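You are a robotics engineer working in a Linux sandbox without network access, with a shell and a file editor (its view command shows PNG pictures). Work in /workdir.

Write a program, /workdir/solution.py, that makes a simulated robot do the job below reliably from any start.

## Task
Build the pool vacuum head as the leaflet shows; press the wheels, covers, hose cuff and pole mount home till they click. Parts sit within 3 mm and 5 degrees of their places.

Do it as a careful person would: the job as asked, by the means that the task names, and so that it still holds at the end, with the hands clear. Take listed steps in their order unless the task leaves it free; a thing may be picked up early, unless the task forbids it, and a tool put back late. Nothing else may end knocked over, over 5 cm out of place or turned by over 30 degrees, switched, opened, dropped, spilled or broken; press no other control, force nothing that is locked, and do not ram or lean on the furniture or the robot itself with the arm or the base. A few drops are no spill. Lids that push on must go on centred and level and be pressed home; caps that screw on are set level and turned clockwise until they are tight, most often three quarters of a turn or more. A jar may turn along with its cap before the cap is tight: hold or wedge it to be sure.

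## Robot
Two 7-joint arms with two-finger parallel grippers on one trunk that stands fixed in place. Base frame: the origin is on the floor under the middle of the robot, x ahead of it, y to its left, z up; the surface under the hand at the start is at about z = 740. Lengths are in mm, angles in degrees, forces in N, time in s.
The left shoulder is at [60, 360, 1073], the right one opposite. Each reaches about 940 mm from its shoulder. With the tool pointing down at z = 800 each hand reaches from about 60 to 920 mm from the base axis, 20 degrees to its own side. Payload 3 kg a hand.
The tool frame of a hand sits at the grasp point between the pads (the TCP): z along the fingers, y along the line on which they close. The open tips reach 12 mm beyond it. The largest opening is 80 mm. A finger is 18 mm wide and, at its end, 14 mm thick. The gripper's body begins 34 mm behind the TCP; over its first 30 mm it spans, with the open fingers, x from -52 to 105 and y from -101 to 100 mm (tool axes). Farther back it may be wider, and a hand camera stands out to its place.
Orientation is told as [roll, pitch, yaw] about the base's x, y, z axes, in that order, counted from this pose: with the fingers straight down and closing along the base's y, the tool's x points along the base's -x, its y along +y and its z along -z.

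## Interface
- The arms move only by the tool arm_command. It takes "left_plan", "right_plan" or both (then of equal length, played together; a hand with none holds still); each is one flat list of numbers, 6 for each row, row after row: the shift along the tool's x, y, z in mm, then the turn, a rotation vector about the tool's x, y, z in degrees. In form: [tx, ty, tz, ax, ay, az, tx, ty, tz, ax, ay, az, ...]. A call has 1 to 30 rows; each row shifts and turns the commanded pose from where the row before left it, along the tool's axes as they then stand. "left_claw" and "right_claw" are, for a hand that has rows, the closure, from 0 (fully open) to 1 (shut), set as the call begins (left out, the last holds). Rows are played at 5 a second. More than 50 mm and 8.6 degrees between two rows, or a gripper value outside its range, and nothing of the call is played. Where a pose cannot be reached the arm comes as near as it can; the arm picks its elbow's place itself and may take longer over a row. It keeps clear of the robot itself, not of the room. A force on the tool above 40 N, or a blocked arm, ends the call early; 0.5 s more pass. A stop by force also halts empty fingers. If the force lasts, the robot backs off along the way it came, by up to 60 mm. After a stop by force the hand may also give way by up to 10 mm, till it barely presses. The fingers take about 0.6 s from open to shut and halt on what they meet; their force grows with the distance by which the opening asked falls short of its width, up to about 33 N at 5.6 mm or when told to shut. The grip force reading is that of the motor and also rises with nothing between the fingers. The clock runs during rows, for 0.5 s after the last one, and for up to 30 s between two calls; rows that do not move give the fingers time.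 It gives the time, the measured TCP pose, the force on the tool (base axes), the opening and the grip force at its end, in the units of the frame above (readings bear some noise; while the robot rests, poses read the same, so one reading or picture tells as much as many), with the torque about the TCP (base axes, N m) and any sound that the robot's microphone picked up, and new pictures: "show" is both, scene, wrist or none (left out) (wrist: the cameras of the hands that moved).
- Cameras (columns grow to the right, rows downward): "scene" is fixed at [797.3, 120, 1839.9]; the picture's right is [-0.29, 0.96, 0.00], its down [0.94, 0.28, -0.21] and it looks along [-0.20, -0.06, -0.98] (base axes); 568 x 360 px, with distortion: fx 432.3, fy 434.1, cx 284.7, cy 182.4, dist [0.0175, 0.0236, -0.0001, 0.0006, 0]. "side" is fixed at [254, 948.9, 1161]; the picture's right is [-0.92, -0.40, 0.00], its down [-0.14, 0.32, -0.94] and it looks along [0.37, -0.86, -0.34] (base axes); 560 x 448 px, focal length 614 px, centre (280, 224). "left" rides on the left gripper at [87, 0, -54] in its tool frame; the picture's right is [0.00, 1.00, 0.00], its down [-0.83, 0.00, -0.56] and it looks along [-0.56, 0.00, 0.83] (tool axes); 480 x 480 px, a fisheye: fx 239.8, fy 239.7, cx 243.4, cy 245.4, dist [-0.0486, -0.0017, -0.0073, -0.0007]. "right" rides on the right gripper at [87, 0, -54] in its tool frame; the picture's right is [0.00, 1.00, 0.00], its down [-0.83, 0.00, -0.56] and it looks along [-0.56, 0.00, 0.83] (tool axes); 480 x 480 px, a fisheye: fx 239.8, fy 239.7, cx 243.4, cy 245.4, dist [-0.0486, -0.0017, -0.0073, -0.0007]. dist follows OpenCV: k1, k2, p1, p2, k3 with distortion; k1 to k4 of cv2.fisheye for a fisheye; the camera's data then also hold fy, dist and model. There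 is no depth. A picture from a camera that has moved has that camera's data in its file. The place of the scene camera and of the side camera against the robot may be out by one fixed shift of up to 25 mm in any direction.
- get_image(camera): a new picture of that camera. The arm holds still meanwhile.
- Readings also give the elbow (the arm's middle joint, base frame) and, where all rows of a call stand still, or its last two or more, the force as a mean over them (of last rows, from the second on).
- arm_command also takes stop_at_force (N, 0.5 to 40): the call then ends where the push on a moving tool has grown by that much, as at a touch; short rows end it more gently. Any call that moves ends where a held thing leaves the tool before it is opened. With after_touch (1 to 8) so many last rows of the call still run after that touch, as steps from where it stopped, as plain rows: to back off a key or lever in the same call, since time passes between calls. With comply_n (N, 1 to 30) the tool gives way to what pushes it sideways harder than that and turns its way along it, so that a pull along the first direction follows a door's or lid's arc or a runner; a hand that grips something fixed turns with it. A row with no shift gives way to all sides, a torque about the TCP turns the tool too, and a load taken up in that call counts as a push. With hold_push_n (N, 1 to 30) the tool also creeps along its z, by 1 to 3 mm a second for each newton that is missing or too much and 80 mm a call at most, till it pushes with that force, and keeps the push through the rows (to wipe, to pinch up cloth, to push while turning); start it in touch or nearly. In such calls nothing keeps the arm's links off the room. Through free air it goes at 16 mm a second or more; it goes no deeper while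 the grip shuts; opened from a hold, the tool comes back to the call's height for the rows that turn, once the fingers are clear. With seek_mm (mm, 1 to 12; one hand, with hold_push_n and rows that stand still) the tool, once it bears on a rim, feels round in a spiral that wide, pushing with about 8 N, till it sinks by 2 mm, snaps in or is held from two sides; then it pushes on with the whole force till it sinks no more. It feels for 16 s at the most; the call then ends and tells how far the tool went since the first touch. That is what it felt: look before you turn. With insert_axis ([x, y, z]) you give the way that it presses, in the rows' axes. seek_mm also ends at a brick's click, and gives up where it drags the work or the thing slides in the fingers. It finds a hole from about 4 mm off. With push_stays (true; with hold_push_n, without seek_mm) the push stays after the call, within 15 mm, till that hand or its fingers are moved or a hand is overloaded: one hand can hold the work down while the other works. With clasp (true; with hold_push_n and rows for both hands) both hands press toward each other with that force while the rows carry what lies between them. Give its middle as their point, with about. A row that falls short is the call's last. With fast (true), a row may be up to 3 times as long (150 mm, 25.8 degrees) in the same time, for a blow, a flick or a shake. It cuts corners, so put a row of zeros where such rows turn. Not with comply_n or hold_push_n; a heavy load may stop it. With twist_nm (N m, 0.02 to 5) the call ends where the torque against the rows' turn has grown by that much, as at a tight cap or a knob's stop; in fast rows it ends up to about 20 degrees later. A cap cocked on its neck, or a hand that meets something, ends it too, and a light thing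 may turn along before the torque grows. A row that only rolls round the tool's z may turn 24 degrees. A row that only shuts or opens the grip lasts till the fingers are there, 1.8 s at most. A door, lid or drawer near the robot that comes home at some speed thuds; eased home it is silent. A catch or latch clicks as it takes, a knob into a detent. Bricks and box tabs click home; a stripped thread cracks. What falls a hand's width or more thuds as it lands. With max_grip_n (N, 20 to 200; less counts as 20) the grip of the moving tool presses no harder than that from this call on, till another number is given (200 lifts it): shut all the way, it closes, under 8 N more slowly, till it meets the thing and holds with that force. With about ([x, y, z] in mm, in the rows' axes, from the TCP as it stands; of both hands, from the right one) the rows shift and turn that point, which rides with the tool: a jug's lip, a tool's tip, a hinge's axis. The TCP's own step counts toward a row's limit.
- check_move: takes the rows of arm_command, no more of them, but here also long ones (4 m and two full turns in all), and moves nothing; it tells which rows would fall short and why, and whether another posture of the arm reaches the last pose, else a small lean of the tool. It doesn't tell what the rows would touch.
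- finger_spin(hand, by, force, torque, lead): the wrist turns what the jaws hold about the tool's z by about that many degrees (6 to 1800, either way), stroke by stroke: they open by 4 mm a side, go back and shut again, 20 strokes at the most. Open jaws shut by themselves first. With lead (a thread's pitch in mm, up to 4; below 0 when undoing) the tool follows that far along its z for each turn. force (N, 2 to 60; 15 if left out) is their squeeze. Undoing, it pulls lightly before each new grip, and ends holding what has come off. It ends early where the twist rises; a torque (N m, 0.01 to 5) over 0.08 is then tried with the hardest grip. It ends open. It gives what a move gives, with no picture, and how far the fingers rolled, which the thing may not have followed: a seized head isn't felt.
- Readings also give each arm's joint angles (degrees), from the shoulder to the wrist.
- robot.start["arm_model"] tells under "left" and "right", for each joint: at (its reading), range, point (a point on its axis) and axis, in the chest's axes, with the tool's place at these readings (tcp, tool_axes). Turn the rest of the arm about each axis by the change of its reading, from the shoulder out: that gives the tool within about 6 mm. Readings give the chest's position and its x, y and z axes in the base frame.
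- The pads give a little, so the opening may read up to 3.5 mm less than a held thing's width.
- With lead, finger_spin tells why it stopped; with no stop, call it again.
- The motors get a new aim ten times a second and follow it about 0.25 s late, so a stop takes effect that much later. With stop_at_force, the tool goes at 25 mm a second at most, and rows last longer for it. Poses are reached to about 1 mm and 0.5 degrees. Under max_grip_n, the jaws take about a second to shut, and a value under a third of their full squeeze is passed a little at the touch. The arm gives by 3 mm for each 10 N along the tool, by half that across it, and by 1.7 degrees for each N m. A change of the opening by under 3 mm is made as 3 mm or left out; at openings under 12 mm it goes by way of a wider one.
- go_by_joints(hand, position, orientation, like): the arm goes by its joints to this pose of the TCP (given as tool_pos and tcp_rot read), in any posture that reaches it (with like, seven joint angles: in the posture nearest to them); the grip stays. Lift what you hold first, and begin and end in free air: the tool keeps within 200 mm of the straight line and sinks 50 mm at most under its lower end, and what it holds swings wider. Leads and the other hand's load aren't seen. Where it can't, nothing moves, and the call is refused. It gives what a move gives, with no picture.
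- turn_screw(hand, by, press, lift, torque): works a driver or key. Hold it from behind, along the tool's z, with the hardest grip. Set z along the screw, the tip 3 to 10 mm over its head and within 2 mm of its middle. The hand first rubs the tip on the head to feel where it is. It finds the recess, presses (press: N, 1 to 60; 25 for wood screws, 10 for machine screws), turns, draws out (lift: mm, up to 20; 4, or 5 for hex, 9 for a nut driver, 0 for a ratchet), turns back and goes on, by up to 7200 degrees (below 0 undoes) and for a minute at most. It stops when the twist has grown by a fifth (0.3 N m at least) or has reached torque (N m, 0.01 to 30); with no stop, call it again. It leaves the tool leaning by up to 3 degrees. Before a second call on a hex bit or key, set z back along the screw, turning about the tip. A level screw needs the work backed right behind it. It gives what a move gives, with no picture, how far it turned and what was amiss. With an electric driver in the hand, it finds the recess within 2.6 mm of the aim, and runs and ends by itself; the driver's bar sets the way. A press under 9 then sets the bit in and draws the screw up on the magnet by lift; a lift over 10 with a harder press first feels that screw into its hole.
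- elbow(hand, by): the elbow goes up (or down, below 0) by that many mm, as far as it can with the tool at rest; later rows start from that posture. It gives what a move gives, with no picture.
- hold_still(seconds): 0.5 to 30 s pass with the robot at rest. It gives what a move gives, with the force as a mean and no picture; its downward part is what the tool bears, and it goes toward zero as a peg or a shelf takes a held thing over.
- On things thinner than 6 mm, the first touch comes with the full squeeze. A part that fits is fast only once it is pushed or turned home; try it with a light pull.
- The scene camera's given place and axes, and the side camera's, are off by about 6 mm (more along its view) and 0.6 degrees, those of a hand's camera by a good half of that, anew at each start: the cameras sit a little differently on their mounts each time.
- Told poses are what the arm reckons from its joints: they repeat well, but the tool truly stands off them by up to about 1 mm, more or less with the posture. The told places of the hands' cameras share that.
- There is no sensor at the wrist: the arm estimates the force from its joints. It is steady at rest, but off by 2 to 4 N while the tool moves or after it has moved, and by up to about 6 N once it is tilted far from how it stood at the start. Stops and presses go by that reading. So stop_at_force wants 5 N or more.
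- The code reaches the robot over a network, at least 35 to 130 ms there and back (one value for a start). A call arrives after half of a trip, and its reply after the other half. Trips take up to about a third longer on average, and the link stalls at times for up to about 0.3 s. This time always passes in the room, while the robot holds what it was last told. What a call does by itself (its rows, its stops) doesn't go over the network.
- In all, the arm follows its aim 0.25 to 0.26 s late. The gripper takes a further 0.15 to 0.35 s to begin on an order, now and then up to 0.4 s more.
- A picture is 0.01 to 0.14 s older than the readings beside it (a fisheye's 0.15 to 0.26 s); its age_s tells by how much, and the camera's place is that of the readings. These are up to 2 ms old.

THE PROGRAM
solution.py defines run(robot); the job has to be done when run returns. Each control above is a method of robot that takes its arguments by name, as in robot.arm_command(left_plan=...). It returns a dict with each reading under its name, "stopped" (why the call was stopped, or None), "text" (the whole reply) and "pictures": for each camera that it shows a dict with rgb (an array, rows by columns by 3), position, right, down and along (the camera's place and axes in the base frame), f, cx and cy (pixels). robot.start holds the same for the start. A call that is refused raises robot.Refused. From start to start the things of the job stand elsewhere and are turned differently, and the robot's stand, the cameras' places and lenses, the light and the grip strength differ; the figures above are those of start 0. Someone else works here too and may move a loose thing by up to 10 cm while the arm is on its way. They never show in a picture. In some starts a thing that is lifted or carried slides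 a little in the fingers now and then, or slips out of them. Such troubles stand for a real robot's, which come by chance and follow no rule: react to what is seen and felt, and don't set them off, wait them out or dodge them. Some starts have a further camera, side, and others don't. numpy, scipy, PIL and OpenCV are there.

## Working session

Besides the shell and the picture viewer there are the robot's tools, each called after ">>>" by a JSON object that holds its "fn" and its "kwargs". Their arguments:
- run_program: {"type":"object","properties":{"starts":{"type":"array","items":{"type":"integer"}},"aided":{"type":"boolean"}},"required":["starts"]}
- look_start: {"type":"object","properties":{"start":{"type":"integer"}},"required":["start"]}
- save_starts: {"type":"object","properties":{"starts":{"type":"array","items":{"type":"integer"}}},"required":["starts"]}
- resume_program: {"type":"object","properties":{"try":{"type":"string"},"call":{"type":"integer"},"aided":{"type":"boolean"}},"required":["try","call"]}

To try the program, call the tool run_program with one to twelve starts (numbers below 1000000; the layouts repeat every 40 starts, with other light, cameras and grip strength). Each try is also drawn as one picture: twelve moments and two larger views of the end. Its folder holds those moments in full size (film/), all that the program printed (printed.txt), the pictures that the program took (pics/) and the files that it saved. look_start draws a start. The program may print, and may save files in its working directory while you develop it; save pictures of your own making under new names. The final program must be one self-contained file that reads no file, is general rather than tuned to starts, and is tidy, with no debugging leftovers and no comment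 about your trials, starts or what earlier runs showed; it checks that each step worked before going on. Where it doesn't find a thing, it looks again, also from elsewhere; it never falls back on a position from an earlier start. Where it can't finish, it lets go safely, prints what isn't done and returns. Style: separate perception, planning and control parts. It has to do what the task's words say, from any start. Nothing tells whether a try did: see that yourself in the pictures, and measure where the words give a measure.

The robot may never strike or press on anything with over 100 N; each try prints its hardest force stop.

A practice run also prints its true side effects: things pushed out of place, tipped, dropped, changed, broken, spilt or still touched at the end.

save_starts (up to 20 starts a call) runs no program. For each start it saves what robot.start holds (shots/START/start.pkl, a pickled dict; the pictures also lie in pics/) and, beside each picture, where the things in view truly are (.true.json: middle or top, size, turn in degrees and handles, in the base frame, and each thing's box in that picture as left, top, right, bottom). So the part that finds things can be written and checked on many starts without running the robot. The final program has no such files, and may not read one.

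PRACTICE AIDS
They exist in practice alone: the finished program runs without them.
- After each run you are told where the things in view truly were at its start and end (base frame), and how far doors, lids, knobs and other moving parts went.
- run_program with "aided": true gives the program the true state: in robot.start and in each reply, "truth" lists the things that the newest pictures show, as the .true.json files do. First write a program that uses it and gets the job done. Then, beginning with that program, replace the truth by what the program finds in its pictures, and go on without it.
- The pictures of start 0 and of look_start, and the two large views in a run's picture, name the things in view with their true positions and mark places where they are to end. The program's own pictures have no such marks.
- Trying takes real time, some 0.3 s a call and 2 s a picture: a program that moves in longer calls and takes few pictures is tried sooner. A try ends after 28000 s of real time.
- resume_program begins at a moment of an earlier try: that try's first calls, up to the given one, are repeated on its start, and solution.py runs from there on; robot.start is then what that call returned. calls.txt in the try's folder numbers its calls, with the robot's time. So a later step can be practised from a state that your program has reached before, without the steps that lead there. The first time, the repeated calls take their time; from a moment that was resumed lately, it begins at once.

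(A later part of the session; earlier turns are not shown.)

```bash
cd /workdir/dev; cat src/50_control.py; cat src/20_models.py
```

```text
# ======================================================================================
# Control
# ======================================================================================

class Setback(Exception):
    """A step did not go as planned. The job goes on from how things stand."""


@contextmanager
def noting_setbacks():
    try:
        yield
    except Setback as setback:
        print(f"Setback: {setback}.")


class Rig:
    """The robot's readings and moves, and what its hands hold."""

    STILL = [0.0] * 6

    def __init__(self, robot, scene):
        self.robot, self.scene, self.readings = robot, scene, robot.start
        self.arms = {hand: Arm(robot.start["arm_model"][hand], robot.start["chest position"]) for hand in OTHER}
        self.mounts = {hand: np.eye(4) for hand in OTHER}
        self.aims = {hand: self.tool(hand) for hand in OTHER}  # the commanded poses, from which rows count
        self.holds = {}
        self.clicks = 0

    def tool(self, hand):
        pose = shift(*self.readings[f"{hand}_tool_pos"])
        pose[:3, :3] = Rotation.from_euler("xyz", self.readings[f"{hand}_tcp_rot"], degrees=True).as_matrix()
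        return pose @ TOOL_DOWN

    def posture(self, hand):
        return np.array(self.readings[f"{hand}_joint angles"], float)

    def gap(self, hand):
        return self.readings[f"{hand}_finger_gap"]

    def boxes(self, hand):
        hold = self.holds.get(hand)
        return load_boxes(hold.thing.kind, hold.grasp.pose, self.gap(hand)) if hold else hand_boxes(self.gap(hand))

    def call(self, control, **arguments):
        """Runs a control, keeps track of the held parts and returns whether it ran to its end."""
        try:
            self.readings = control(**arguments)
        except self.robot.Refused:
            return False
        sounds = "".join(line for line in self.readings["text"].splitlines() if line.startswith("heard"))
        self.clicks += "snap" in sounds or "click" in sounds
        for hand in OTHER if "pop" in sounds else ():
            self.scene.note_pop(self.tool(hand)[:3, 3])
        for hand, hold in list(self.holds.items()):
            hold.thing.pose = self.tool(hand) @ inv(hold.grasp.pose)
            if self.gap(hand) < hold.grasp.width - 6:  # the fingers have it by something else, if at all
                hold.tries = 0
            if self.gap(hand) < 1:
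                del self.holds[hand]
                self.aims[hand] = self.tool(hand)
                hold.thing.state, hold.thing.pose[2, 3] = "lost", TABLE + 10
                raise Setback(f"the {hold.thing.kind.name} slipped out of the fingers")
        return not self.readings["stopped"]

    def glide(self, hand, goal, pace=25.0, touch=12.0):
        """Moves in a straight line, pace mm a row, and returns False if it meets something."""
        start = self.aims[hand] if max(gap_between(self.aims[hand], self.tool(hand))) < 8 else self.tool(hand)
        way, spin = np.split(pose_step(inv(start) @ goal), 2)
        count = int(max(np.linalg.norm(way) / pace, np.linalg.norm(spin) / 4)) + 1
        rows = [np.r_[apply(turn(spin, -i / count), way), spin] / count for i in range(count)]
        arrived = all(self.call(self.robot.arm_command, stop_at_force=touch,
                                **{f"{hand}_plan": np.concatenate(rows[i:i + 30]).tolist()})
                      for i in range(0, count, 30))
        share = 1.0 if arrived else (inv(start) @ self.tool(hand))[:3, 3] @ way / (way @ way + 1e-9)
        self.aims[hand] = start @ shift(*share * way) @ turn(spin, np.clip(share, 0, 1))
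        return arrived

    def reach(self, hand, goal, **options):
        """A glide that has to arrive."""
        for _ in range(2):
            self.glide(hand, goal, **options)
            if max(gap_between(self.tool(hand), goal)) < 2.5:
                return
        raise Setback(f"the {hand} hand was held up on its way")

    @contextmanager
    def approach(self, hand, gate, tool):
        """Takes a hand to the gate of a tool pose, for the steps within.

        If they are set back, the hand returns to the gate and the pose is noted as a failure.
        """
        self.arms[hand].failures.append(tool)
        self.travel(hand, gate, tool)
        try:
            yield
        except Setback:
            self.glide(hand, gate, touch=20)
            raise
        self.arms[hand].failures.pop()

    def set_jaws(self, hand, gap):
        """Opens or shuts the fingers and waits till they stand still."""
        for _ in range(3):
            before = self.gap(hand)
            self.call(self.robot.arm_command, **{f"{hand}_plan": self.STILL * 3, f"{hand}_claw": 1 - gap / 80})
            gripping = gap == 0 and self.readings[f"{hand}_grasp_force"] > 15 and abs(self.gap(hand) - before) < 0.5
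            if abs(self.gap(hand) - gap) < 3 or gripping:
                return

    def release(self, hand):
        self.set_jaws(hand, self.holds.pop(hand).grasp.gap)

    def look(self, *hands):
        """Views of these hands' cameras."""
        self.call(self.robot.arm_command, show="wrist", **{f"{hand}_plan": self.STILL for hand in hands})
        return [View(self.readings["pictures"][hand], self.mounts[hand],
                     [(own_hand_mesh(self.gap(hand)), self.tool(hand)),
                      (boxes_mesh(hand_boxes(self.gap(OTHER[hand]))), self.tool(OTHER[hand]))])
                for hand in hands]

    def see_hold(self, hand, views, height=None):
        """Measures how the part sits in the hand; a grasp that can't be made out is given up."""
        hold = self.holds[hand]
        if not hold.see(self.tool(hand), views, height):
            hold.tries = 0
            raise Setback(f"the {hold.thing.kind.name} can't be made out in the fingers")

    def travel(self, hand, goal, toward=None):
        """Takes a hand through free air to a pose, in a posture from which it can go on toward another."""
        arm = self.arms[hand]
        like = None if toward is None else arm.posture(toward)[0]
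        posture = arm.posture(goal, like)[0]
        if posture is None:
            raise Setback(f"the {hand} hand can't reach there")
        if OTHER[hand] not in self.holds:
            self.park(OTHER[hand])
        self.travel_to_posture(hand, posture)

    def park(self, hand):
        if np.abs(self.posture(hand) - self.arms[hand].parked).max() > 8:
            self.travel_to_posture(hand, self.arms[hand].parked)

    def travel_to_posture(self, hand, goal):
        arm, other = self.arms[hand], OTHER[hand]
        obstacles = Obstacles(self.scene.besides())
        for _ in range(3):
            if obstacles.distance(self.tool(hand), self.boxes(hand), BERTH) < 0.7 * BERTH:
                self.glide(hand, raised(self.tool(hand), 35))
        for _ in range(3):
            planner = PathPlanner(arm, self.boxes(hand), obstacles,
                                  self.arms[other], self.posture(other), self.boxes(other))
            start = self.posture(hand)
            for path in itertools.islice(planner.paths(start, goal), 6):
                if all(self.go_by_joints(hand, posture) for posture in path):
                    return
                if np.abs(self.posture(hand) - start).max() > 1:
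                    break
            else:
                break
        raise Setback(f"the {hand} arm found no free way")

    def go_by_joints(self, hand, posture):
        tool = self.arms[hand].forward(posture)[0][0]
        with warnings.catch_warnings(action="ignore"):
            angles = Rotation.from_matrix((tool @ TOOL_DOWN)[:3, :3]).as_euler("xyz", degrees=True)
        self.call(self.robot.go_by_joints, hand=hand, position=tool[:3, 3].tolist(),
                  orientation=angles.tolist(), like=posture.tolist())
        arrived = max(gap_between(self.tool(hand), tool)) < 5
        self.aims[hand] = tool if arrived else self.tool(hand)
        return arrived


class Insertion:
    """The last stretch of a held part's way into its seat, by sight and by touch."""

    OFFSETS = [(0, 0), (0, 0), (1, 1), (-1, -1), (1, -1), (-1, 1)]   # of the tries, from where the seat is seen

    def __init__(self, rig, hand, seat):
        self.rig, self.hand, self.scene, self.hold = rig, hand, rig.scene, rig.holds[hand]
        self.kind, self.clicks = self.hold.thing.kind, rig.clicks
        self.place = self.kind.seats[seat]

    @property
    def seat(self):
        return self.scene.body.pose @ self.place

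    @property
    def clicked(self):
        return self.rig.clicks > self.clicks

    @property
    def height(self):
        """How far the part is above its seat."""
        return self.hold.thing.pose[2, 3] - self.seat[2, 3]

    def tool_for(self, pose):
        """The tool's pose that puts the part where it would be at home if its seat were moved to this pose."""
        home = self.kind.nearest_twin(self.seat, self.hold.thing.pose) @ self.hold.grasp.pose
        return pose @ inv(self.seat) @ home

    def see(self, height=None):
        """Measures the part in the hand and the body under it in one picture."""
        view, = self.rig.look(self.hand)
        self.rig.see_hold(self.hand, [view], height)
        stayed = self.scene.follow(self.scene.body, [view], 4.0)
        self.scene.review(view, but=self.scene.body)
        if not stayed:
            raise Setback("the body is no longer where it was")

    def line_up(self):
        """Comes down to just above the seat's rim, correcting the aim from two pictures."""
        for above in (7, 2.5):
            self.see()
            planner = PartPlanner(self.rig.arms, self.scene, self.hold.thing)
            if planner.seat_cost(self.hand, self.tool_for(self.seat), self.hold.grasp, -0.5) == np.inf:
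                raise Setback(f"the {self.kind.name} can't be brought to its seat as it is")
            self.rig.reach(self.hand, self.tool_for(raised(self.seat, self.kind.rims[0] + above)), pace=12, touch=7)

    def feel_in(self):
        """Lowers the part gently. Where it catches, it is lifted, seen anew and tried a little to one side."""
        rig, hand = self.rig, self.hand
        for attempt, offset in enumerate(self.OFFSETS):
            if attempt:
                rim = min(self.kind.rims, key=lambda rim: abs(rim - self.height))
                error = self.height - rim
                rig.glide(hand, raised(rig.aims[hand], max(-error, 0) + 3.5), pace=3)
                self.see(self.hold.thing.pose[2, 3] - error if abs(error) < 3.5 else None)
                rig.glide(hand, self.tool_for(self.seat @ shift(*offset, self.height)), pace=1.5, touch=6)
            rig.glide(hand, self.tool_for(self.seat @ shift(*offset, -3)), pace=1.0, touch=6)
            if self.press_home():
                return True
        self.hold.tries = 0
        return False

    def lean_in(self):
        """Dips one corner past the rim, slides it against both walls there, then rights the part."""
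        rig, hand, rim = self.rig, self.hand, self.kind.rims[-1]
        play, lead = 1.5 + rim / 9, rim / 3

        def leaning(sides, play, height):
            return self.tool_for(corner_first(self.kind, self.seat, sides, play, height))

        sides = min(itertools.product((1, -1), repeat=2),
                    key=lambda sides: rig.arms[hand].posture(leaning(sides, play, rim))[1])
        rig.reach(hand, leaning(sides, play, rim + 2.5), pace=4, touch=7)
        rig.glide(hand, leaning(sides, play, rim - 3 * lead), pace=1.0, touch=6)
        height = (rig.tool(hand) - leaning(sides, 0, 0))[2, 3]
        if height > rim - lead / 4:
            return False
        rig.glide(hand, leaning(sides, -2, max(height + 0.3, rim - lead)), pace=1.0)
        if rig.glide(hand, leaning(sides, -1.5, rim - 2 * lead), pace=1.0):
            rig.glide(hand, self.tool_for(raised(self.seat, rim - 2 * lead)), pace=2.0)
        return self.press_home()

    def press_home(self):
        """Presses a part that has entered its seat, harder each time, till it clicks; tells if it lies deep."""
        if self.kind.clicks and self.height < 0.6 * self.kind.rims[-1]:
            for force in (22, 31, 35):
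                if not self.clicked:
                    self.rig.glide(self.hand, raised(self.rig.aims[self.hand], -self.height - 22), pace=1.0, touch=force)
        return self.clicked or self.height < 2.0


# ======================================================================================
# Models of the things and of the hand
# ======================================================================================

TABLE = 740.0
BENCH = (150.0, 1040.0, -730.0, 730.0)  # where things are looked for: x from, to, y from, to
PLATE = 13.0                            # the top of the body's plate, above the table
FORKS = [(x, y) for x in (-122.0, 122.0) for y in (-46.0, 46.0)]
POCKETS = [(x, y) for x in (-68.0, 68.0) for y in (-33.7, 33.7)]
PORT, SOCKET = (0.0, -26.0), (0.0, 44.0)
CAMERA_X = 87.0                         # a hand's camera, from the tool's axis
OTHER = {"left": "right", "right": "left"}


@dataclass(eq=False)
class Grasp:
    """The tool's pose in a part's frame, and the part's width between the pads."""
    pose: np.ndarray
    width: float
    cost: float = 0.0
    rough: bool = False   # the pads don't square the part, so it can only be laid down again

    @property
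    def gap(self):
        """How far the jaws are open on their way to the part."""
        return min(80.0, self.width + (7.0 if self.rough else 12.0))


@dataclass(eq=False)
class Kind:
    """A kind of thing: its looks, how it lies and is held, and where it goes on the body."""
    name: str
    colour: str
    mesh: Mesh
    turns: list                                  # the turns that leave it as it is
    ups: list                                    # its directions that point up at rest, the usual first
    grasps: list = field(default_factory=list)
    seats: list = field(default_factory=list)    # its places in the body's frame
    rims: tuple = ()                             # how far above its seat it can catch, highest first
    clicks: bool = False
    snug_corner: tuple = None                    # of a foot that fits too closely to go in straight
    hollow: bool = False                         # the foot goes over its seat's wall, not inside it

    @property
    def family(self):
        """Kinds of one family can't be told apart safely by colour alone."""
        return "plain" if self.colour in ("white", "grey", "black") else self.colour

    @property
    def is_round(self):
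        return len(self.turns) > 4

    def resting(self, up):
        """Its pose on a floor at z = 0 with this direction pointing up."""
        pose = swing(up, Z)
        return raised(pose, -apply(pose, self.mesh.corners)[:, 2].min())

    def nearest_twin(self, pose, model):
        """Of the poses that look the same as this one, the one most like the model."""
        twin = max((pose @ one for one in self.turns), key=lambda p: (p * model)[:3, :3].sum())
        if self.is_round:
            twin[:3, :3] = swing(model[:3, 2], twin[:3, 2])[:3, :3] @ model[:3, :3]
        return twin


@dataclass(eq=False)
class Thing:
    """One thing. It is loose, held, seated, or lost; a lost one keeps the pose it had last."""
    kind: Kind
    pose: np.ndarray = None
    state: str = "lost"
    seat: int = None
    clicked: bool = False    # since it was put in its seat
    unlatched: bool = False  # it is seated, but its catch has not taken, or may have let go
    vain_searches: int = 0


def grasps(point, approach, closing, width, cost=0.0, pitches=(0,)):
    """Grasps both ways round and pitched about the closing line, all with the tips equally deep."""
    straight = frame(point, np.cross(closing, approach), approach)
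    found = []
    for flip, pitch in itertools.product((0, 180), pitches):
        tips = 12 * np.cos(np.radians(pitch)) + 9 * abs(np.sin(np.radians(pitch)))
        pose = backed(straight @ turn(Z, flip), tips - 12) @ turn(Y, pitch)
        found.append(Grasp(pose, width, cost + (pitch / 20) ** 2))
    return found


def body_mesh():
    stacks = [capped(rectangle(150.2, 80.2, 8.3, 16), rectangle(150.2, 80.2, PLATE, 16))]
    slot = np.array([rectangle(8.3, 22.2, PLATE + 0.01), rectangle(8.2, 22.1, PLATE + 0.01),
                     rectangle(8.2, 22.1, PLATE - 0.2)])
    prong = np.array([[4.3, PLATE, 0], [13, PLATE, 0], [8.9, 30, 0], [6.1, 30, 0], [4.3, 26.3, 0]])
    for place in FORKS:
        stacks.append(apply(shift(*place), slot))
        for side in (-10.9, 10.9):
            cheek = shift(*place) @ shift(x=side)
            stacks.append(apply(cheek, block(2.6, 4.5, PLATE, 18.9)))
            stacks += [apply(cheek @ frame((0, 0, 0), way * Y, way * X),
                             capped(prong - 2.6 * Z, prong + 2.6 * Z)) for way in (1, -1)]
    for x, y in POCKETS:
        stacks.append(apply(shift(x, y), fence((10, 31.1), (12.6, 33.7), PLATE, 18.85)[2:]))
        if y > 0:
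            stacks.append(apply(shift(x), fence((12, 67), (12.6, 67.5), PLATE, 18.85)[:4]))
    ring = [(20.3, PLATE), (20.2, PLATE), (20.2, 24.8), (16.7, 24.8), (16.7, PLATE)]
    stacks.append(apply(shift(*PORT), lathe(ring)))
    stacks.append(apply(shift(*SOCKET), fence((20.45, 13.6), (23.1, 16.25), PLATE, 21.9)))
    return Mesh(*stacks)


def holder_mesh():
    cheek = capped(rectangle(2.5, 15, 6), rectangle(2.5, 10, 37))
    return Mesh(block(58, 64, 0, 6), *[apply(shift(x, y), cheek)
                                       for x in (-41, -19, 19, 41) for y in (-34, 34)])


def leaflet_mesh():
    section = np.array([[-98, 0, 0], [96.5, 0, 0], [54, 265, 0]])
    return Mesh(apply(frame((0, 0, 0), Y, X), capped(section - 210 * Z, section + 210 * Z)))


def wheel_mesh():
    half = [(21.5, 6.0), (20.5, 6.9), (16.9, 6.9), (16.9, 3.4), (3.1, 3.4), (3.1, 14.3), (0, 14.3)]
    return Mesh(lathe([(r, -z) for r, z in half[::-1]] + half))


def cover_mesh():
    hollow = [rectangle(0, 0, 7.7), rectangle(13.9, 68.6, 7.7), rectangle(13.9, 68.6, -10.2)]
    shell = [rectangle(16.4, 71.2, -10.2), rectangle(16.3, 71.1, 9.4), rectangle(15.5, 70.3, 10.2)]
    return Mesh(np.array(hollow + shell + [rectangle(0, 0, 10.2)]))


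def cuff_mesh():
    return Mesh(lathe([(13.9, -12), (13.9, -29.6), (14.6, -29.6), (16.05, -28), (16.05, -17),
                       (21.6, -17), (21.6, -11.5), (19.2, -11.5), (18.1, 29.3), (15.5, 29.3),
                       (15.5, -12)]))


def pole_mount_mesh():
    ears = [apply(shift(x), block(2, 8.1, -37.7, -15)) for x in (-15.7, 15.7)]
    tube = lathe([(12.3, -37.7), (12.3, -10.4), (13.8, -10.4), (13.75, 49.6), (11, 49.6), (11, 20)])
    return Mesh(bevelled_block(19.8, 12.95, -50, -37.7, 0.65), tube, *ears)


SAME = [np.eye(4)]
HALF_TURN = [np.eye(4), turn(Z, 180)]
ROUND = [turn(Z, angle) for angle in range(0, 360, 15)]
PITCHES = (0, -15, 15, -30, 30)

BODY = Kind("body", "blue", body_mesh(), SAME, [Z])
HOLDER = Kind("wheel holder", "brown", holder_mesh(), HALF_TURN, [Z])
LEAFLET = Kind("leaflet", "paper", leaflet_mesh(), SAME, [Z])
WHEEL = Kind(
    "wheel", "white", wheel_mesh(), ROUND + [one @ turn(X, 180) for one in ROUND],
    ups=[Z, unit([0.41, 0, 1]), X],
    grasps=(grasps((0, 0, 3.5), -Z, Y, 43, pitches=PITCHES) + grasps((22, 0, 0), -X, Z, 13.5)
            + grasps((4, 0, 0), -X, Y, 43, cost=4)),
    seats=[frame((x, y, 22.6), -Z, X) for x, y in FORKS], rims=(28.0, 10.4), clicks=True)
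WEIGHT = Kind(
    "weight", "grey", Mesh(bevelled_block(8.9, 30.05, -8.2, 8.2, 1.1)),
    HALF_TURN + [turn(X, 180), turn(Y, 180)], ups=[Z, X],
    grasps=(grasps((0, 0, 11.5), -Z, X, 18, pitches=PITCHES)
            + grasps((0, 0, 7), -Z, X, 18, cost=0.5, pitches=PITCHES)
            + grasps((6, 0, 0), -X, Z, 16, cost=1, pitches=PITCHES)
            + grasps((6, 0, 0), -X, Y, 60, cost=1, pitches=PITCHES)
            + grasps((0, 0, 7), -Z, Y, 60, cost=3, pitches=PITCHES)),
    seats=[shift(x, y, PLATE + 8.1) for x, y in POCKETS], rims=(5.9,))
COVER = Kind(
    "cover", "yellow", cover_mesh(), HALF_TURN, ups=[Z, -Z, X],
    grasps=(grasps((0, 0, 8), -Z, X, 33, pitches=PITCHES)
            + grasps((0, 45, 8), -Z, X, 33, cost=3, pitches=PITCHES)
            + grasps((0, 30, -6), Z, X, 33, cost=1, pitches=PITCHES)
            + grasps((2, 62, 0), -X, Z, 20.5, cost=2, pitches=PITCHES)),
    seats=[shift(x, 0, PLATE + 10.2) for x, y in POCKETS if y > 0], rims=(16.3, 5.9), clicks=True,
    snug_corner=(13.9, 68.6, -10.2), hollow=True)
CUFF = Kind(
    "hose cuff", "white", cuff_mesh(), ROUND, ups=[unit([1, 0, -0.07]), Z, -Z],
    grasps=(grasps((0, 0, 24), -Z, Y, 37, pitches=(0, -15, 15))
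            + grasps((0, 0, -1.5), -X, Y, 38, pitches=PITCHES)
            + grasps((0, 0, 23), -X, Y, 36.5, cost=1, pitches=PITCHES)
            + grasps((0, 0, -30.5), Z, Y, 32, cost=2)
            + grasps((12, 0, 0), -X, Z, 59, cost=4)),
    seats=[shift(*PORT, 41.8)], rims=(12.6,), clicks=True)
POLE_MOUNT = Kind(
    "pole mount", "black", pole_mount_mesh(), HALF_TURN, ups=[unit([0, 1, 0.015]), X, Z],
    grasps=(grasps((0, 0, 45), -Z, X, 27.5, pitches=(0, -15, 15))
            + [one for roll in range(0, 180, 15) for z, cost in ((2, 0), (40, 1.5))
               for one in grasps((0, 0, z), apply(turn(Z, roll), -Y), apply(turn(Z, roll), X), 27.5,
                                 cost + (roll > 0), PITCHES if roll % 90 == 0 else (0,))]),
    seats=[shift(*SOCKET, PLATE + 50)], rims=(8.9,), clicks=True, snug_corner=(19.8, 12.95, -50))
LEAFLET_ORDER = [WHEEL, WEIGHT, COVER, CUFF, POLE_MOUNT]
KINDS = [BODY, LEAFLET, HOLDER] + LEAFLET_ORDER


def hand_boxes(gap, shut=None):
    """The hand as boxes in the tool's frame, each as its lowest and its highest corner.

    With shut, the fingers' boxes take in their way from the one opening to the other.
    """
    inner, outer = (gap if shut is None else shut) / 2, gap / 2
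    boxes = [[(-21, -104, -62), (21, 104, -34)], [(-32, -104, -102), (32, 104, -62)],
             [(-52, -17, -77), (0, 17, -41)], [(-47, -47, -260), (47, 47, -102)],
             [(-70, -75, -145), (0, 75, -106)], [(25, -6, -96), (80, 6, -66)],
             [(72, -18, -79), (108, 18, -54)], [(84, -18, -54), (103, 18, -43)]]
    for half, thick, back, front in ((9, 14.5, 2, 12), (9.5, 20, -8, 2), (10.5, 27, -34, -8)):
        boxes += [[(-half, inner, back), (half, outer + thick, front)],
                  [(-half, -outer - thick, back), (half, -inner, front)]]
    return np.array(boxes, float)


def boxes_mesh(boxes):
    return Mesh(*[block(*(high - low)[:2] / 2, low[2], high[2]) + (low + high) / 2 * [1, 1, 0]
                  for low, high in boxes])


@lru_cache(maxsize=None)
def hand_outline(gap):
    """Points along all the edges of the hand's boxes."""
    mesh = boxes_mesh(hand_boxes(gap))
    return np.concatenate([np.linspace(a, b, int(np.linalg.norm(b - a) / 7) + 2)
                           for a, b in zip(mesh.start, mesh.end)])


def own_hand_mesh(gap):
    """What a hand's camera has of its own hand in sight, a little oversize."""
    boxes = hand_boxes(gap)[[0, 1, -6, -5, -4, -3, -2, -1]]
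    return boxes_mesh(boxes + [[-1, 0, 0], [1, 0, 1]])
```

```bash
cd /workdir/dev; cat src/32_find.py
```

```text
CREDIBLE = 0.3   # the least quality of a sighting that counts
UNUSUAL = 0.88   # the quality of a sighting in an unusual attitude is scaled by this


def around(place, half):
    """A square area of the bench: x from, to, y from, to."""
    return np.repeat(place[:2], 2) + half * np.array([-1, 1, -1, 1])


def colour_match(kind, pose, views):
    """How much of a thing's surface the views see, and how much of that has its colour.

    Faces that look sideways lie in the shade and count less.
    """
    points, normals = (values[:500] for values in kind.mesh.surface)
    seen, shown = [0.0], [0.0]
    lit = 0.3 + np.maximum(normals @ pose[2, :3], 0)
    for view in views:
        eye = apply(inv(pose), view.eye)
        facing = (unit(eye - points) * normals).sum(1)
        area = np.where(facing > 0.15, lit * facing * ~kind.mesh.hides(eye, points), 0)
        weight = area * view.sees(apply(pose, points)) / (area.sum() + 1e-9)
        seen.append(weight.sum())
        shown.append(weight @ view.sample(view.colours[kind.colour], view.project(apply(pose, points))))
    return max(seen), sum(shown) / (sum(seen) + 1e-9)


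def right_way_round(kind, pose, views):
    """1, or much less if a hollow thing shows the dark of its hollow where its top or a side wall should be."""
    if not kind.hollow:
        return 1.0
    half, worst = kind.mesh.corners.max(0), 1.0
    for normal, across in [(Z, X)] + [(side * X, Z) for side in (1, -1) if side * pose[2, 0] > 0.5]:
        rows = apply(pose, [[half * (normal + along * Y) + share * (half - 1.5) * across
                             for share in np.linspace(-1, 1, 5)] for along in np.linspace(-0.8, 0.8, 13)])
        shades = []
        for view in (view for view in views if unit(view.eye - pose[:3, 3]) @ pose[:3, :3] @ normal > 0.3):
            seen = view.sees(rows.reshape(-1, 3)).reshape(13, 5).all(1)
            red = view.sample(view.light, view.project(rows))[seen, :, 0]
            shades += list(red[:, 1:-1].min(1) / (red.max(1) + 1e-6))
        if len(shades) > 3:
            worst = min(worst, np.median(shades))
    return 0.2 + 0.8 * float(ramp(worst, 0.55, 0.8))


def best_views(views, pose, count=3):
    """The views that see a place from nearest by and most nearly from above."""
    around = pose[:3, 3] + 25 * np.array([X, -X, Y, -Y, 0 * Z])
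    worth = [view.sees(around).mean() * (view.eye - pose[:3, 3])[2] / ((view.eye - pose[:3, 3]) ** 2).sum()
             for view in views]
    return [views[i] for i in np.argsort(worth)[::-1][:count] if worth[i] > 0.4 * max(worth)]


def evidence(views, colour, grid):
    """How well the views bear out a colour at each point of a level grid, from -1 to 1."""
    total, weights = np.zeros(grid.shape[:2], np.float32), 1e-30
    for view in views:
        sight, ends = grid[1::3, 1::3] - view.eye, view.ground(grid[1::3, 1::3])
        weight = view.sees(ends.reshape(-1, 3)).reshape(ends.shape[:2]) * (sight[..., 2] / (sight ** 2).sum(2)) ** 4
        weight = cv2.resize(weight, grid.shape[1::-1], interpolation=cv2.INTER_NEAREST)
        total = total + weight * (2 * view.sample(view.colours[colour], view.project(grid)) - 1)
        weights = weights + weight
    return (total / weights).astype(np.float32)


def footprint(mesh, pose, pitch):
    """A filter that answers to the mesh's outline as seen from above."""
    half = int(mesh.radius / pitch) + 6
    inside = np.zeros((2 * half + 1,) * 2, np.uint8)
    cv2.fillConvexPoly(inside, cv2.convexHull(
        np.rint(16 * (apply(pose, mesh.corners)[:, :2] / pitch + half)).astype(np.int32)), 1, shift=4)
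    ring = ndimage.binary_dilation(inside, iterations=4) & (inside == 0)
    return (inside / inside.sum() - 0.5 * ring / ring.sum()).astype(np.float32)


def rough_poses(kind, views, area, rest, count):
    """Poses in one attitude where the kind's colour fills its footprint."""
    pitch = max(3.0, kind.mesh.radius / 45)
    margin = kind.mesh.radius * np.array([-1, 1, -1, 1])
    grid = plane_points(*np.add(area, margin), pitch) + rest[2, 3] * Z
    seen = evidence(views, kind.colour, grid)
    if kind.seats:  # a patch that may be much wider than any part is something else
        disc = cv2.getStructuringElement(cv2.MORPH_ELLIPSE, (25, 25))
        seen[cv2.morphologyEx(np.uint8(seen > -0.2), cv2.MORPH_OPEN, disc) > 0] = 0
    yaws = np.arange(0, 360, 10)
    scores = np.array([cv2.filter2D(seen, -1, footprint(kind.mesh, turn(Z, yaw) @ rest, pitch),
                                    borderType=cv2.BORDER_CONSTANT) for yaw in yaws])
    best, poses = scores.max(0), []
    peaks = np.argwhere((best == ndimage.maximum_filter(best, 11)) & (best > (0.25 if kind is BODY else 0.55)))
    for row, column in sorted(peaks, key=lambda peak: -best[tuple(peak)])[:count]:
        here, tried = scores[:, row, column], []
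        for index in np.argsort(-here):
            pose = shift(*grid[row, column, :2]) @ turn(Z, yaws[index]) @ rest
            if here[index] > here.max() - 0.15 and len(tried) < 8 and all(
                    gap_between(kind.nearest_twin(pose, other), other)[1] > 0.7 * np.degrees(
                        min(16 / kind.mesh.radius + 0.15, 0.45)) for other in tried):
                tried.append(pose)
        poses += tried
    return poses


def tumbled_poses(kind, views, place, count=8):
    """Poses near a place, in any attitude, whose silhouettes fill most of the kind's colour and least else."""
    grid = plane_points(*around(place, 210), 1.5) + TABLE * Z
    votes = [evidence([view], kind.colour, grid) for view in views]
    points, normals = (values[:150] for values in kind.mesh.surface)

    def scores(spins, places):
        total, spots, faces = 0, points @ spins.mT + places[:, None], normals @ spins.mT
        for view, vote in zip(views, votes):
            sight = spots - view.eye
            stretch = (TABLE - view.eye[2]) / sight[..., 2]
            ends = view.eye[:2] + sight[..., :2] * stretch[..., None]
            area = np.maximum(-(faces * sight).sum(2), 0) * stretch ** 3 / np.linalg.norm(view.eye - place)
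            total = total + (area * view.sample(vote, (ends - grid[0, 0, :2]) / 1.5)).sum(1)
        return total

    random, kept = np.random.default_rng(0), 30
    spins = Rotation.random(4000, random).as_matrix()
    places = place + random.normal(0, 4 + kind.mesh.radius / 6, (4000, 3))
    places[:, 2] = TABLE + random.uniform(0, 35, 4000) - (spins[:, 2] @ points.T).min(1)
    best = np.argsort(-scores(spins, places))[:kept]
    for scale in (1.0, 0.7, 0.5, 0.3, 0.2):
        steps = random.normal(0, scale, (kept * 40, 6)) * np.tile(np.linspace(0, 1, 40), kept)[:, None]
        spins = Rotation.from_rotvec(0.3 * steps[:, 3:]).as_matrix() @ spins[best].repeat(40, 0)
        places = places[best].repeat(40, 0) + 6 * steps[:, :3]
        score = scores(spins, places)
        best = 40 * np.arange(kept) + score.reshape(kept, 40).argmax(1)
    return [frame(places[i], spins[i, :, 0], spins[i, :, 2]) for i in best[np.argsort(-score[best])][:count]]


@dataclass
class Sighting:
    """A kind at a pose, and how well the pictures show it there, from 0 to 1."""
    kind: Kind
    pose: np.ndarray
    quality: float

    def overlaps(self, other):
        for one, two in ((self, other), (other, self)):
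            low, high = two.kind.mesh.corners.min(0), two.kind.mesh.corners.max(0)
            core = apply(inv(two.pose) @ one.pose, 0.7 * one.kind.mesh.surface[0])
            if ((core > low) & (core < high)).all(1).mean() > 0.3:
                return True
        return False

    def stands_out(self, views):
        """Whether a view shows some of its colour where the view's blockers don't account for it."""
        points = apply(self.pose, self.kind.mesh.surface[0][:200])
        return any(view.sees(view.ground(points)) @ view.sample(view.colours[self.kind.colour], view.project(points))
                   > 0.2 * len(points) for view in views)

    def sinks_into(self, body):
        """Whether the part would reach well into the table or into the body's plate."""
        corners = apply(inv(body.pose) @ self.pose, self.kind.mesh.corners)
        over_plate = (np.abs(corners[:, :2]) < (146, 76)).all(1)
        over_slot = (np.abs(np.abs(corners[:, :2]) - FORKS[-1]) < (12, 26)).all(1)
        return (corners[:, 2] - PLATE * (over_plate & ~over_slot)).min() < -3.5


def sight(kind, pose, views, spread, reach):
    """Fits a kind near a pose and judges the fit by its edges and its colour."""
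    fit = fit_edges(kind.mesh, pose, views, spread, reach)
    seen, shown = colour_match(kind, fit.pose, views)
    enough = 0.15 if kind is BODY else 0.5
    steepness = max((unit(view.eye - fit.pose[:3, 3])[2] for view in views), default=0)
    quality = fit.support * shown * min(1.0, seen / enough) * float(ramp(steepness, 0.3, 0.55))
    return Sighting(kind, kind.nearest_twin(fit.pose, pose), quality * right_way_round(kind, fit.pose, views))


def sight_lying(kind, pose, views, play):
    """Sights a thing that lies about this far from a pose, and settles it on the table if it fits."""
    nearest = min(np.linalg.norm(view.eye - pose[:3, 3]) for view in views)
    angle = np.degrees(play / kind.mesh.radius)
    tilt = 0.3 if len(kind.ups) == 1 else angle
    free = sight(kind, pose, views, [play, play, play / 2, tilt, tilt, 1.5 * angle], 4 + 400 * play / nearest)
    up = max((twin[:3, :3] @ up for twin in kind.turns for up in kind.ups), key=lambda up: up @ free.pose[2, :3])
    if kind.is_round and abs(up[2]) < 0.99:
        up = np.r_[unit(free.pose[2, :2]) * np.hypot(*up[:2]), up[2]]
    rest = swing(free.pose[:3, :3] @ up, Z) @ free.pose
    rest[:3, 3] = *free.pose[:2, 3], TABLE - (kind.mesh.corners @ rest[2, :3]).min() * bool(kind.seats)
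    if gap_between(rest, free.pose)[0] > 6 or gap_between(rest, free.pose)[1] > 10:
        return free
    level = min(0.5, 30 / kind.mesh.radius)
    settled = sight(kind, rest, views, [2, 2, 0.5, level, level, angle / 2], 4 + 400 / nearest)
    settled.quality *= 1.1
    return max(free, settled, key=lambda one: one.quality)


def attitudes(kind, thorough):
    """The resting poses over the table's origin in which a kind is looked for, the usual one first."""
    heights = (0, PLATE, 2 * PLATE) if thorough and kind.seats else (0,)
    return [raised(kind.resting(up), TABLE + height) for up in kind.ups for height in heights]


def look_alikes(kind, pose):
    """Poses that are easily mistaken for this one: turned about the thing's axes, rolled, or higher up."""
    length = np.eye(3)[np.ptp(kind.mesh.corners, axis=0).argmax()]
    turned = [pose @ turn(axis, angle) for axis in (X, Y, Z) for angle in (-15, 15, -45, 45, 90, 180)]
    rolled = [raised(pose @ turn(length, angle), height) for angle in range(0, 360, 30) for height in (0, 7)]
    return turned + rolled * (not kind.is_round) + [raised(pose, height) for height in (-8, 0, 8, 16)]


def sight_past(known, kind, pose, views):
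    """Sights a kind near a rough pose, past the known things. The body takes its seated parts along."""
    riders = [thing for thing in known if kind is BODY and thing.state == "seated"]
    one = Sighting(kind, pose, 0.0)
    for _ in range(2 if riders else 1):
        blockers = [Thing(thing.kind, one.pose @ thing.kind.seats[thing.seat]) if thing in riders else thing
                    for thing in known]
        if near := best_views([view.past(blockers) for view in views], one.pose):
            one = sight_lying(kind, one.pose, near, 5 + kind.mesh.radius / 30)
    return one


def leading(sightings, kind, count):
    """The best sightings of a kind that lie apart."""
    chosen = []
    for one in sorted(sightings, key=lambda one: -one.quality):
        if one.kind is kind and all(gap_between(one.pose, other.pose)[0] > 40 for other in chosen):
            chosen.append(one)
    return [one for one in chosen[:count] if one.quality > 0.05]


def find(kinds, views, known, area, thorough):
    """Looks for one thing of each listed kind, all of one family, where no known thing is.

    The family's other kinds are tried too, so that none of them is taken for what is wanted.
    """
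    family = kinds[0].family
    alike = [thing for thing in known
             if family == "paper" or thing.kind.family in (family, "paper") or thing.state == "held"]
    masked, open_views = ([view.past(things) for view in views] for things in (alike, known))
    body = next((thing for thing in known if thing.kind is BODY), None)
    sightings = []

    def try_poses(kind, poses, trust):
        for pose in poses:
            sightings.append(sight_past(known, kind, pose, views))
            sightings[-1].quality *= trust

    for kind in (kind for kind in KINDS if kind.family == family):
        for rank, rest in enumerate(attitudes(kind, thorough and kind in kinds)):
            try_poses(kind, rough_poses(kind, masked, area, rest, len(kinds) + 1),
                      (UNUSUAL if rank else 1.0) * (1.0 if kind in kinds else 0.8))
        for seat in kind.seats if body and kind in kinds else ():
            pose = body.pose @ raised(seat, 3.0 * kind.clicks)
            seen, shown = colour_match(kind, pose, open_views)
            if seen > 0.3 and shown > 0.5:
                sightings.append(sight(kind, pose, best_views(open_views, pose), [1, 1, 2, 3, 3, 3], 6))
        if kind is BODY:  # its two ends look much the same
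            try_poses(kind, [one.pose @ turn(Z, 180) for one in leading(sightings, kind, 1)], 1.0)
        if thorough and kind.seats and kind in kinds:
            for one in leading(sightings, kind, 2 + kinds.count(kind)):
                try_poses(kind, tumbled_poses(kind, best_views(masked, one.pose), one.pose[:3, 3]), UNUSUAL)
            for one in leading(sightings, kind, 1 + kinds.count(kind)):
                try_poses(kind, look_alikes(kind, one.pose), UNUSUAL)
    if body and kinds[0].seats:
        sightings = [one for one in sightings
                     if one.quality > CREDIBLE and one.stands_out(masked) and not one.sinks_into(body)]
    wanted, found = list(kinds), []
    for one in sorted(sightings, key=lambda one: -one.quality):
        if one.quality > CREDIBLE and not any(one.overlaps(other) for other in found + alike):
            if one.kind in wanted:
                wanted.remove(one.kind)
                found.append(one)
            elif one.kind not in kinds:
                alike.append(one)
    return found


def camera_mount(views, body):
    """How a hand's camera truly sits against its told pose, from views of the body at rest.

    Returns the mount and the worst misfit of a view, in units of what a view may be out.
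    """
    body, unknowns = frame((*body[:2, 3], TABLE), body[:3, 0], Z), np.zeros(9)
    prior = np.array([4, 4, 6, 0.4, 0.4, 0.4, 20, 20, 5])

    def model(values):
        return step_pose(values[:6]), shift(*values[6:8]) @ body @ turn(Z, values[8])

    def misfits(values):
        mount, pose = model(values)
        seen = [told @ mount @ relative for told, relative, _ in samples]
        return np.concatenate([values / prior] + [
            weight @ np.r_[(one - pose)[:3, 3], pose_step(one @ inv(pose))[3:]]
            for one, (_, _, weight) in zip(seen, samples)])

    for play, reach in ((7.0, 16), (3.0, 6)):
        mount, pose = model(unknowns)
        samples, spread = [], play * np.array([1, 1, 1, 0.15, 0.15, 0.2])
        for view in views:
            view.pose = view.told @ mount
            fit = fit_edges(BODY.mesh, pose, [view], spread, reach)
            if fit.support > 0.35 and fit.count > 100:
                wobble = 0.3 + np.linalg.norm(view.eye - pose[:3, 3]) / 700
                noise = inv(fit.information + np.diag(spread ** -2)) + np.diag([wobble] * 3 + [0.1] * 3) ** 2
                samples.append((view.told, inv(view.pose) @ fit.pose, np.linalg.cholesky(inv(noise)).T))
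        if len(samples) < max(3, len(views) - 3):
            return np.eye(4), np.inf
        unknowns = least_squares(misfits, unknowns, loss="soft_l1", f_scale=2).x
    return model(unknowns)[0], np.abs(misfits(unknowns)[9:]).max()


@dataclass
class Hold:
    """A part in a hand: its grasp as last seen, and as the pads took it or it last slid to."""
    thing: Thing
    grasp: Grasp
    anchor: np.ndarray
    tries: int = 3   # how often more the part is taken onward in this grasp before it is laid down

    SLIDES = [(0, 0, 0), (7, 0, 0), (-7, 0, 0), (0, 7, 0), (0, -7, 0), (0, 0, 14), (0, 0, -14),
              (14, 0, 0), (-14, 0, 0), (0, -14, 0), (0, 0, 30), (0, 0, -30)]  # x, z and pitch

    @classmethod
    def taken(cls, thing, pose, tool, grasp, gap):
        """The hold on a part that lay at this pose when the fingers shut on it."""
        if grasp.rough:
            return cls(thing, Grasp(inv(pose) @ tool, gap, rough=True), inv(pose) @ tool, tries=0)
        if thing.kind is WEIGHT and grasp.width < 20 and (gap < 16.6) != (grasp.width < 17):
            grasp = Grasp(turn(Y, 90) @ grasp.pose, 34 - grasp.width)  # it lay on its other face
            pose = pose @ turn(Y, -90)
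        hold = cls(thing, grasp, grasp.pose)
        hold.anchor = hold.squared(inv(thing.kind.nearest_twin(pose, tool @ inv(grasp.pose))) @ tool)
        hold.grasp = Grasp(hold.anchor, grasp.width)
        return hold

    def squared(self, grip):
        """The pads centre and square a part; only its place in their plane is left to chance."""
        closing = self.anchor[:3, 1]
        if self.thing.kind is POLE_MOUNT:
            closing = unit(grip[:3, 1] * [1, 1, 0])
        square = swing(grip[:3, 1], closing) @ grip
        square[:3, 3] = grip[:3, 3] - closing * (closing @ grip[:3, 3])
        return square

    def see(self, tool, views, height=None):
        """Fits the part in the fingers and tells whether it is there; height is its felt z, if any."""
        kind, pose = self.thing.kind, tool @ inv(self.anchor)
        twist = np.r_[0, 0, 0, np.abs(self.anchor[2, :3])] * (kind is POLE_MOUNT)
        firm = 2.5 * twist + [0.6, 0.4, 0.6, 0.25, 0.7, 0.25]
        loose = 5 * twist + [4, 0.4, 4, 0.25, 7, 0.25]
        if height is not None:
            pose, firm[[0, 2, 4]] = raised(pose, height - pose[2, 3]), (2.0, 0.3, 1.5)
        best = fit_edges(kind.mesh, pose, views, firm, 5, tool)
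        stayed = best.support
        for x, z, pitch in self.SLIDES:
            slid = Fit(tool @ shift(x, 0, z) @ turn(Y, pitch) @ inv(self.anchor))
            for spread, reach in ((loose, 22), (np.minimum(loose, 2), 6)):
                slid = fit_edges(kind.mesh, tool @ inv(self.squared(inv(slid.pose) @ tool)), views, spread, reach, tool)
            if slid.support > max(stayed + 0.07, best.support):
                best = slid
            if best.support == stayed > 0.46 or best.support > 0.7:
                break
        self.grasp = Grasp(inv(kind.nearest_twin(best.pose, pose)) @ tool, self.grasp.width)
        self.thing.pose = tool @ inv(self.grasp.pose)
        if best.support > stayed or height is not None or kind is POLE_MOUNT:
            self.anchor = self.squared(self.grasp.pose)
        return best.support * right_way_round(kind, self.thing.pose, views) > 0.3


class Scene:
    """What is known of all the things on the table."""

    def __init__(self):
        parts = [Thing(kind) for kind in LEAFLET_ORDER for _ in kind.seats]
        self.body, self.leaflet = Thing(BODY), Thing(LEAFLET)
        self.things = [self.body, self.leaflet, Thing(HOLDER)] + parts

    def among(self, *states):
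        return [thing for thing in self.things if thing.state in states]

    def besides(self, thing=None):
        """All that stands on the table but this thing, as far as its place is known."""
        return [other for other in self.among("loose", "seated", "lost")
                if other is not thing and other.pose is not None]

    def free_seats(self, kind):
        taken = [thing.seat for thing in self.among("seated") if thing.kind is kind]
        return [seat for seat in range(len(kind.seats)) if seat not in taken]

    def unlatched(self):
        return [thing for thing in self.among("seated") if thing.unlatched]

    def note_pop(self, place):
        """A catch was heard to let go: it may be that of any fitted part near this place."""
        for thing in self.among("seated"):
            distance = np.linalg.norm(apply(thing.pose, thing.kind.mesh.surface[0]) - place, axis=1).min()
            thing.unlatched |= thing.kind.clicks and distance < 70

    def next_kind(self):
        """What the leaflet fits next."""
        return next(kind for kind in LEAFLET_ORDER if self.free_seats(kind))

    def strays(self):
        """The loose parts that lie on the body."""
        return [thing for thing in self.among("loose") if thing.kind.seats
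                and (np.abs((inv(self.body.pose) @ thing.pose)[:2, 3]) < (160, 90)).all()]

    def place(self, thing, pose):
        """Notes where a thing lies. What sits on the body goes with it, and it is never taken to turn round."""
        if thing is self.body and self.among("seated") and pose[:3, 0] @ thing.pose[:3, 0] < 0:
            pose = pose @ turn(Z, 180)
        thing.pose, thing.state, thing.vain_searches = pose, "loose", 0
        for part in self.among("seated"):
            part.pose = self.body.pose @ part.kind.seats[part.seat]

    def views_of(self, thing, views):
        others = [other for other in self.among("loose", "seated", "held") if other is not thing]
        return [view.past(others) for view in views]

    def follow(self, thing, views, play=3.0):
        """Fits a thing anew near its known pose; it counts as lost if the views don't show it there."""
        one = sight_lying(thing.kind, thing.pose, self.views_of(thing, views), play)
        twins = [other for other in self.among("seated") if other.kind is thing.kind]
        if one.quality > CREDIBLE and not any(one.overlaps(twin) for twin in twins):
            self.place(thing, one.pose)
        else:
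            thing.state = "lost"
        return thing.state == "loose"

    def sits(self, thing, views):
        """Whether the views, taken from different heights, show a part in its seat and not on top of it."""
        seat = self.body.pose @ thing.kind.seats[thing.seat]
        one = sight(thing.kind, seat, self.views_of(thing, views), [1.5, 1.5, 2.5, 3, 3, 2], 8)
        distance, angle = gap_between(seat, one.pose)
        return one.quality > CREDIBLE and distance < 6 and angle < 15 and one.pose[2, 3] < seat[2, 3] + 2

    def share_seen(self, thing, views):
        return colour_match(thing.kind, thing.pose, self.views_of(thing, views))[0]

    def is_missing(self, thing, view):
        """Whether a thing's place is in plain sight and has little of its colour."""
        near = np.linalg.norm(view.eye - thing.pose[:3, 3]) < 280 + thing.kind.mesh.radius
        seen, shown = colour_match(thing.kind, thing.pose, self.views_of(thing, [view]))
        return near and seen > 0.7 and shown < 0.3

    def review(self, view, but=None):
        """Follows the body, and what has left its place, in a view taken for another end."""
        body, followed = self.body, [self.body.state != "lost"]
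        plain = unit(view.eye - body.pose[:3, 3])[2] > 0.55 and self.share_seen(body, [view]) > 0.35
        for thing in self.among("loose"):
            if thing is not but and (self.is_missing(thing, view) or thing is body and plain):
                followed.append(self.follow(thing, [view], 4.0))
        if not all(followed):
            self.search([view], around(view.eye, 220))

    def search(self, views, area=BENCH, thorough=False, families=("blue", "paper", "brown", "yellow", "plain")):
        """Looks for lost things, family by family, the large ones first."""
        area = np.clip(area, np.repeat(BENCH[::2], 2), np.repeat(BENCH[1::2], 2))
        for family in families:
            lost = [thing for thing in self.among("lost") if thing.kind.family == family]
            if lost:
                known = self.among("loose", "seated", "held")
                for one in find([thing.kind for thing in lost], views, known, area, thorough):
                    self.place(self.claimant(one), one.pose)

    def claimant(self, sighting):
        """The lost thing that a sighting is taken for: of its kind, the one last seen nearest to it."""
        return min((thing for thing in self.among("lost") if thing.kind is sighting.kind),
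                   key=lambda thing: np.inf if thing.pose is None else gap_between(thing.pose, sighting.pose)[0])
```

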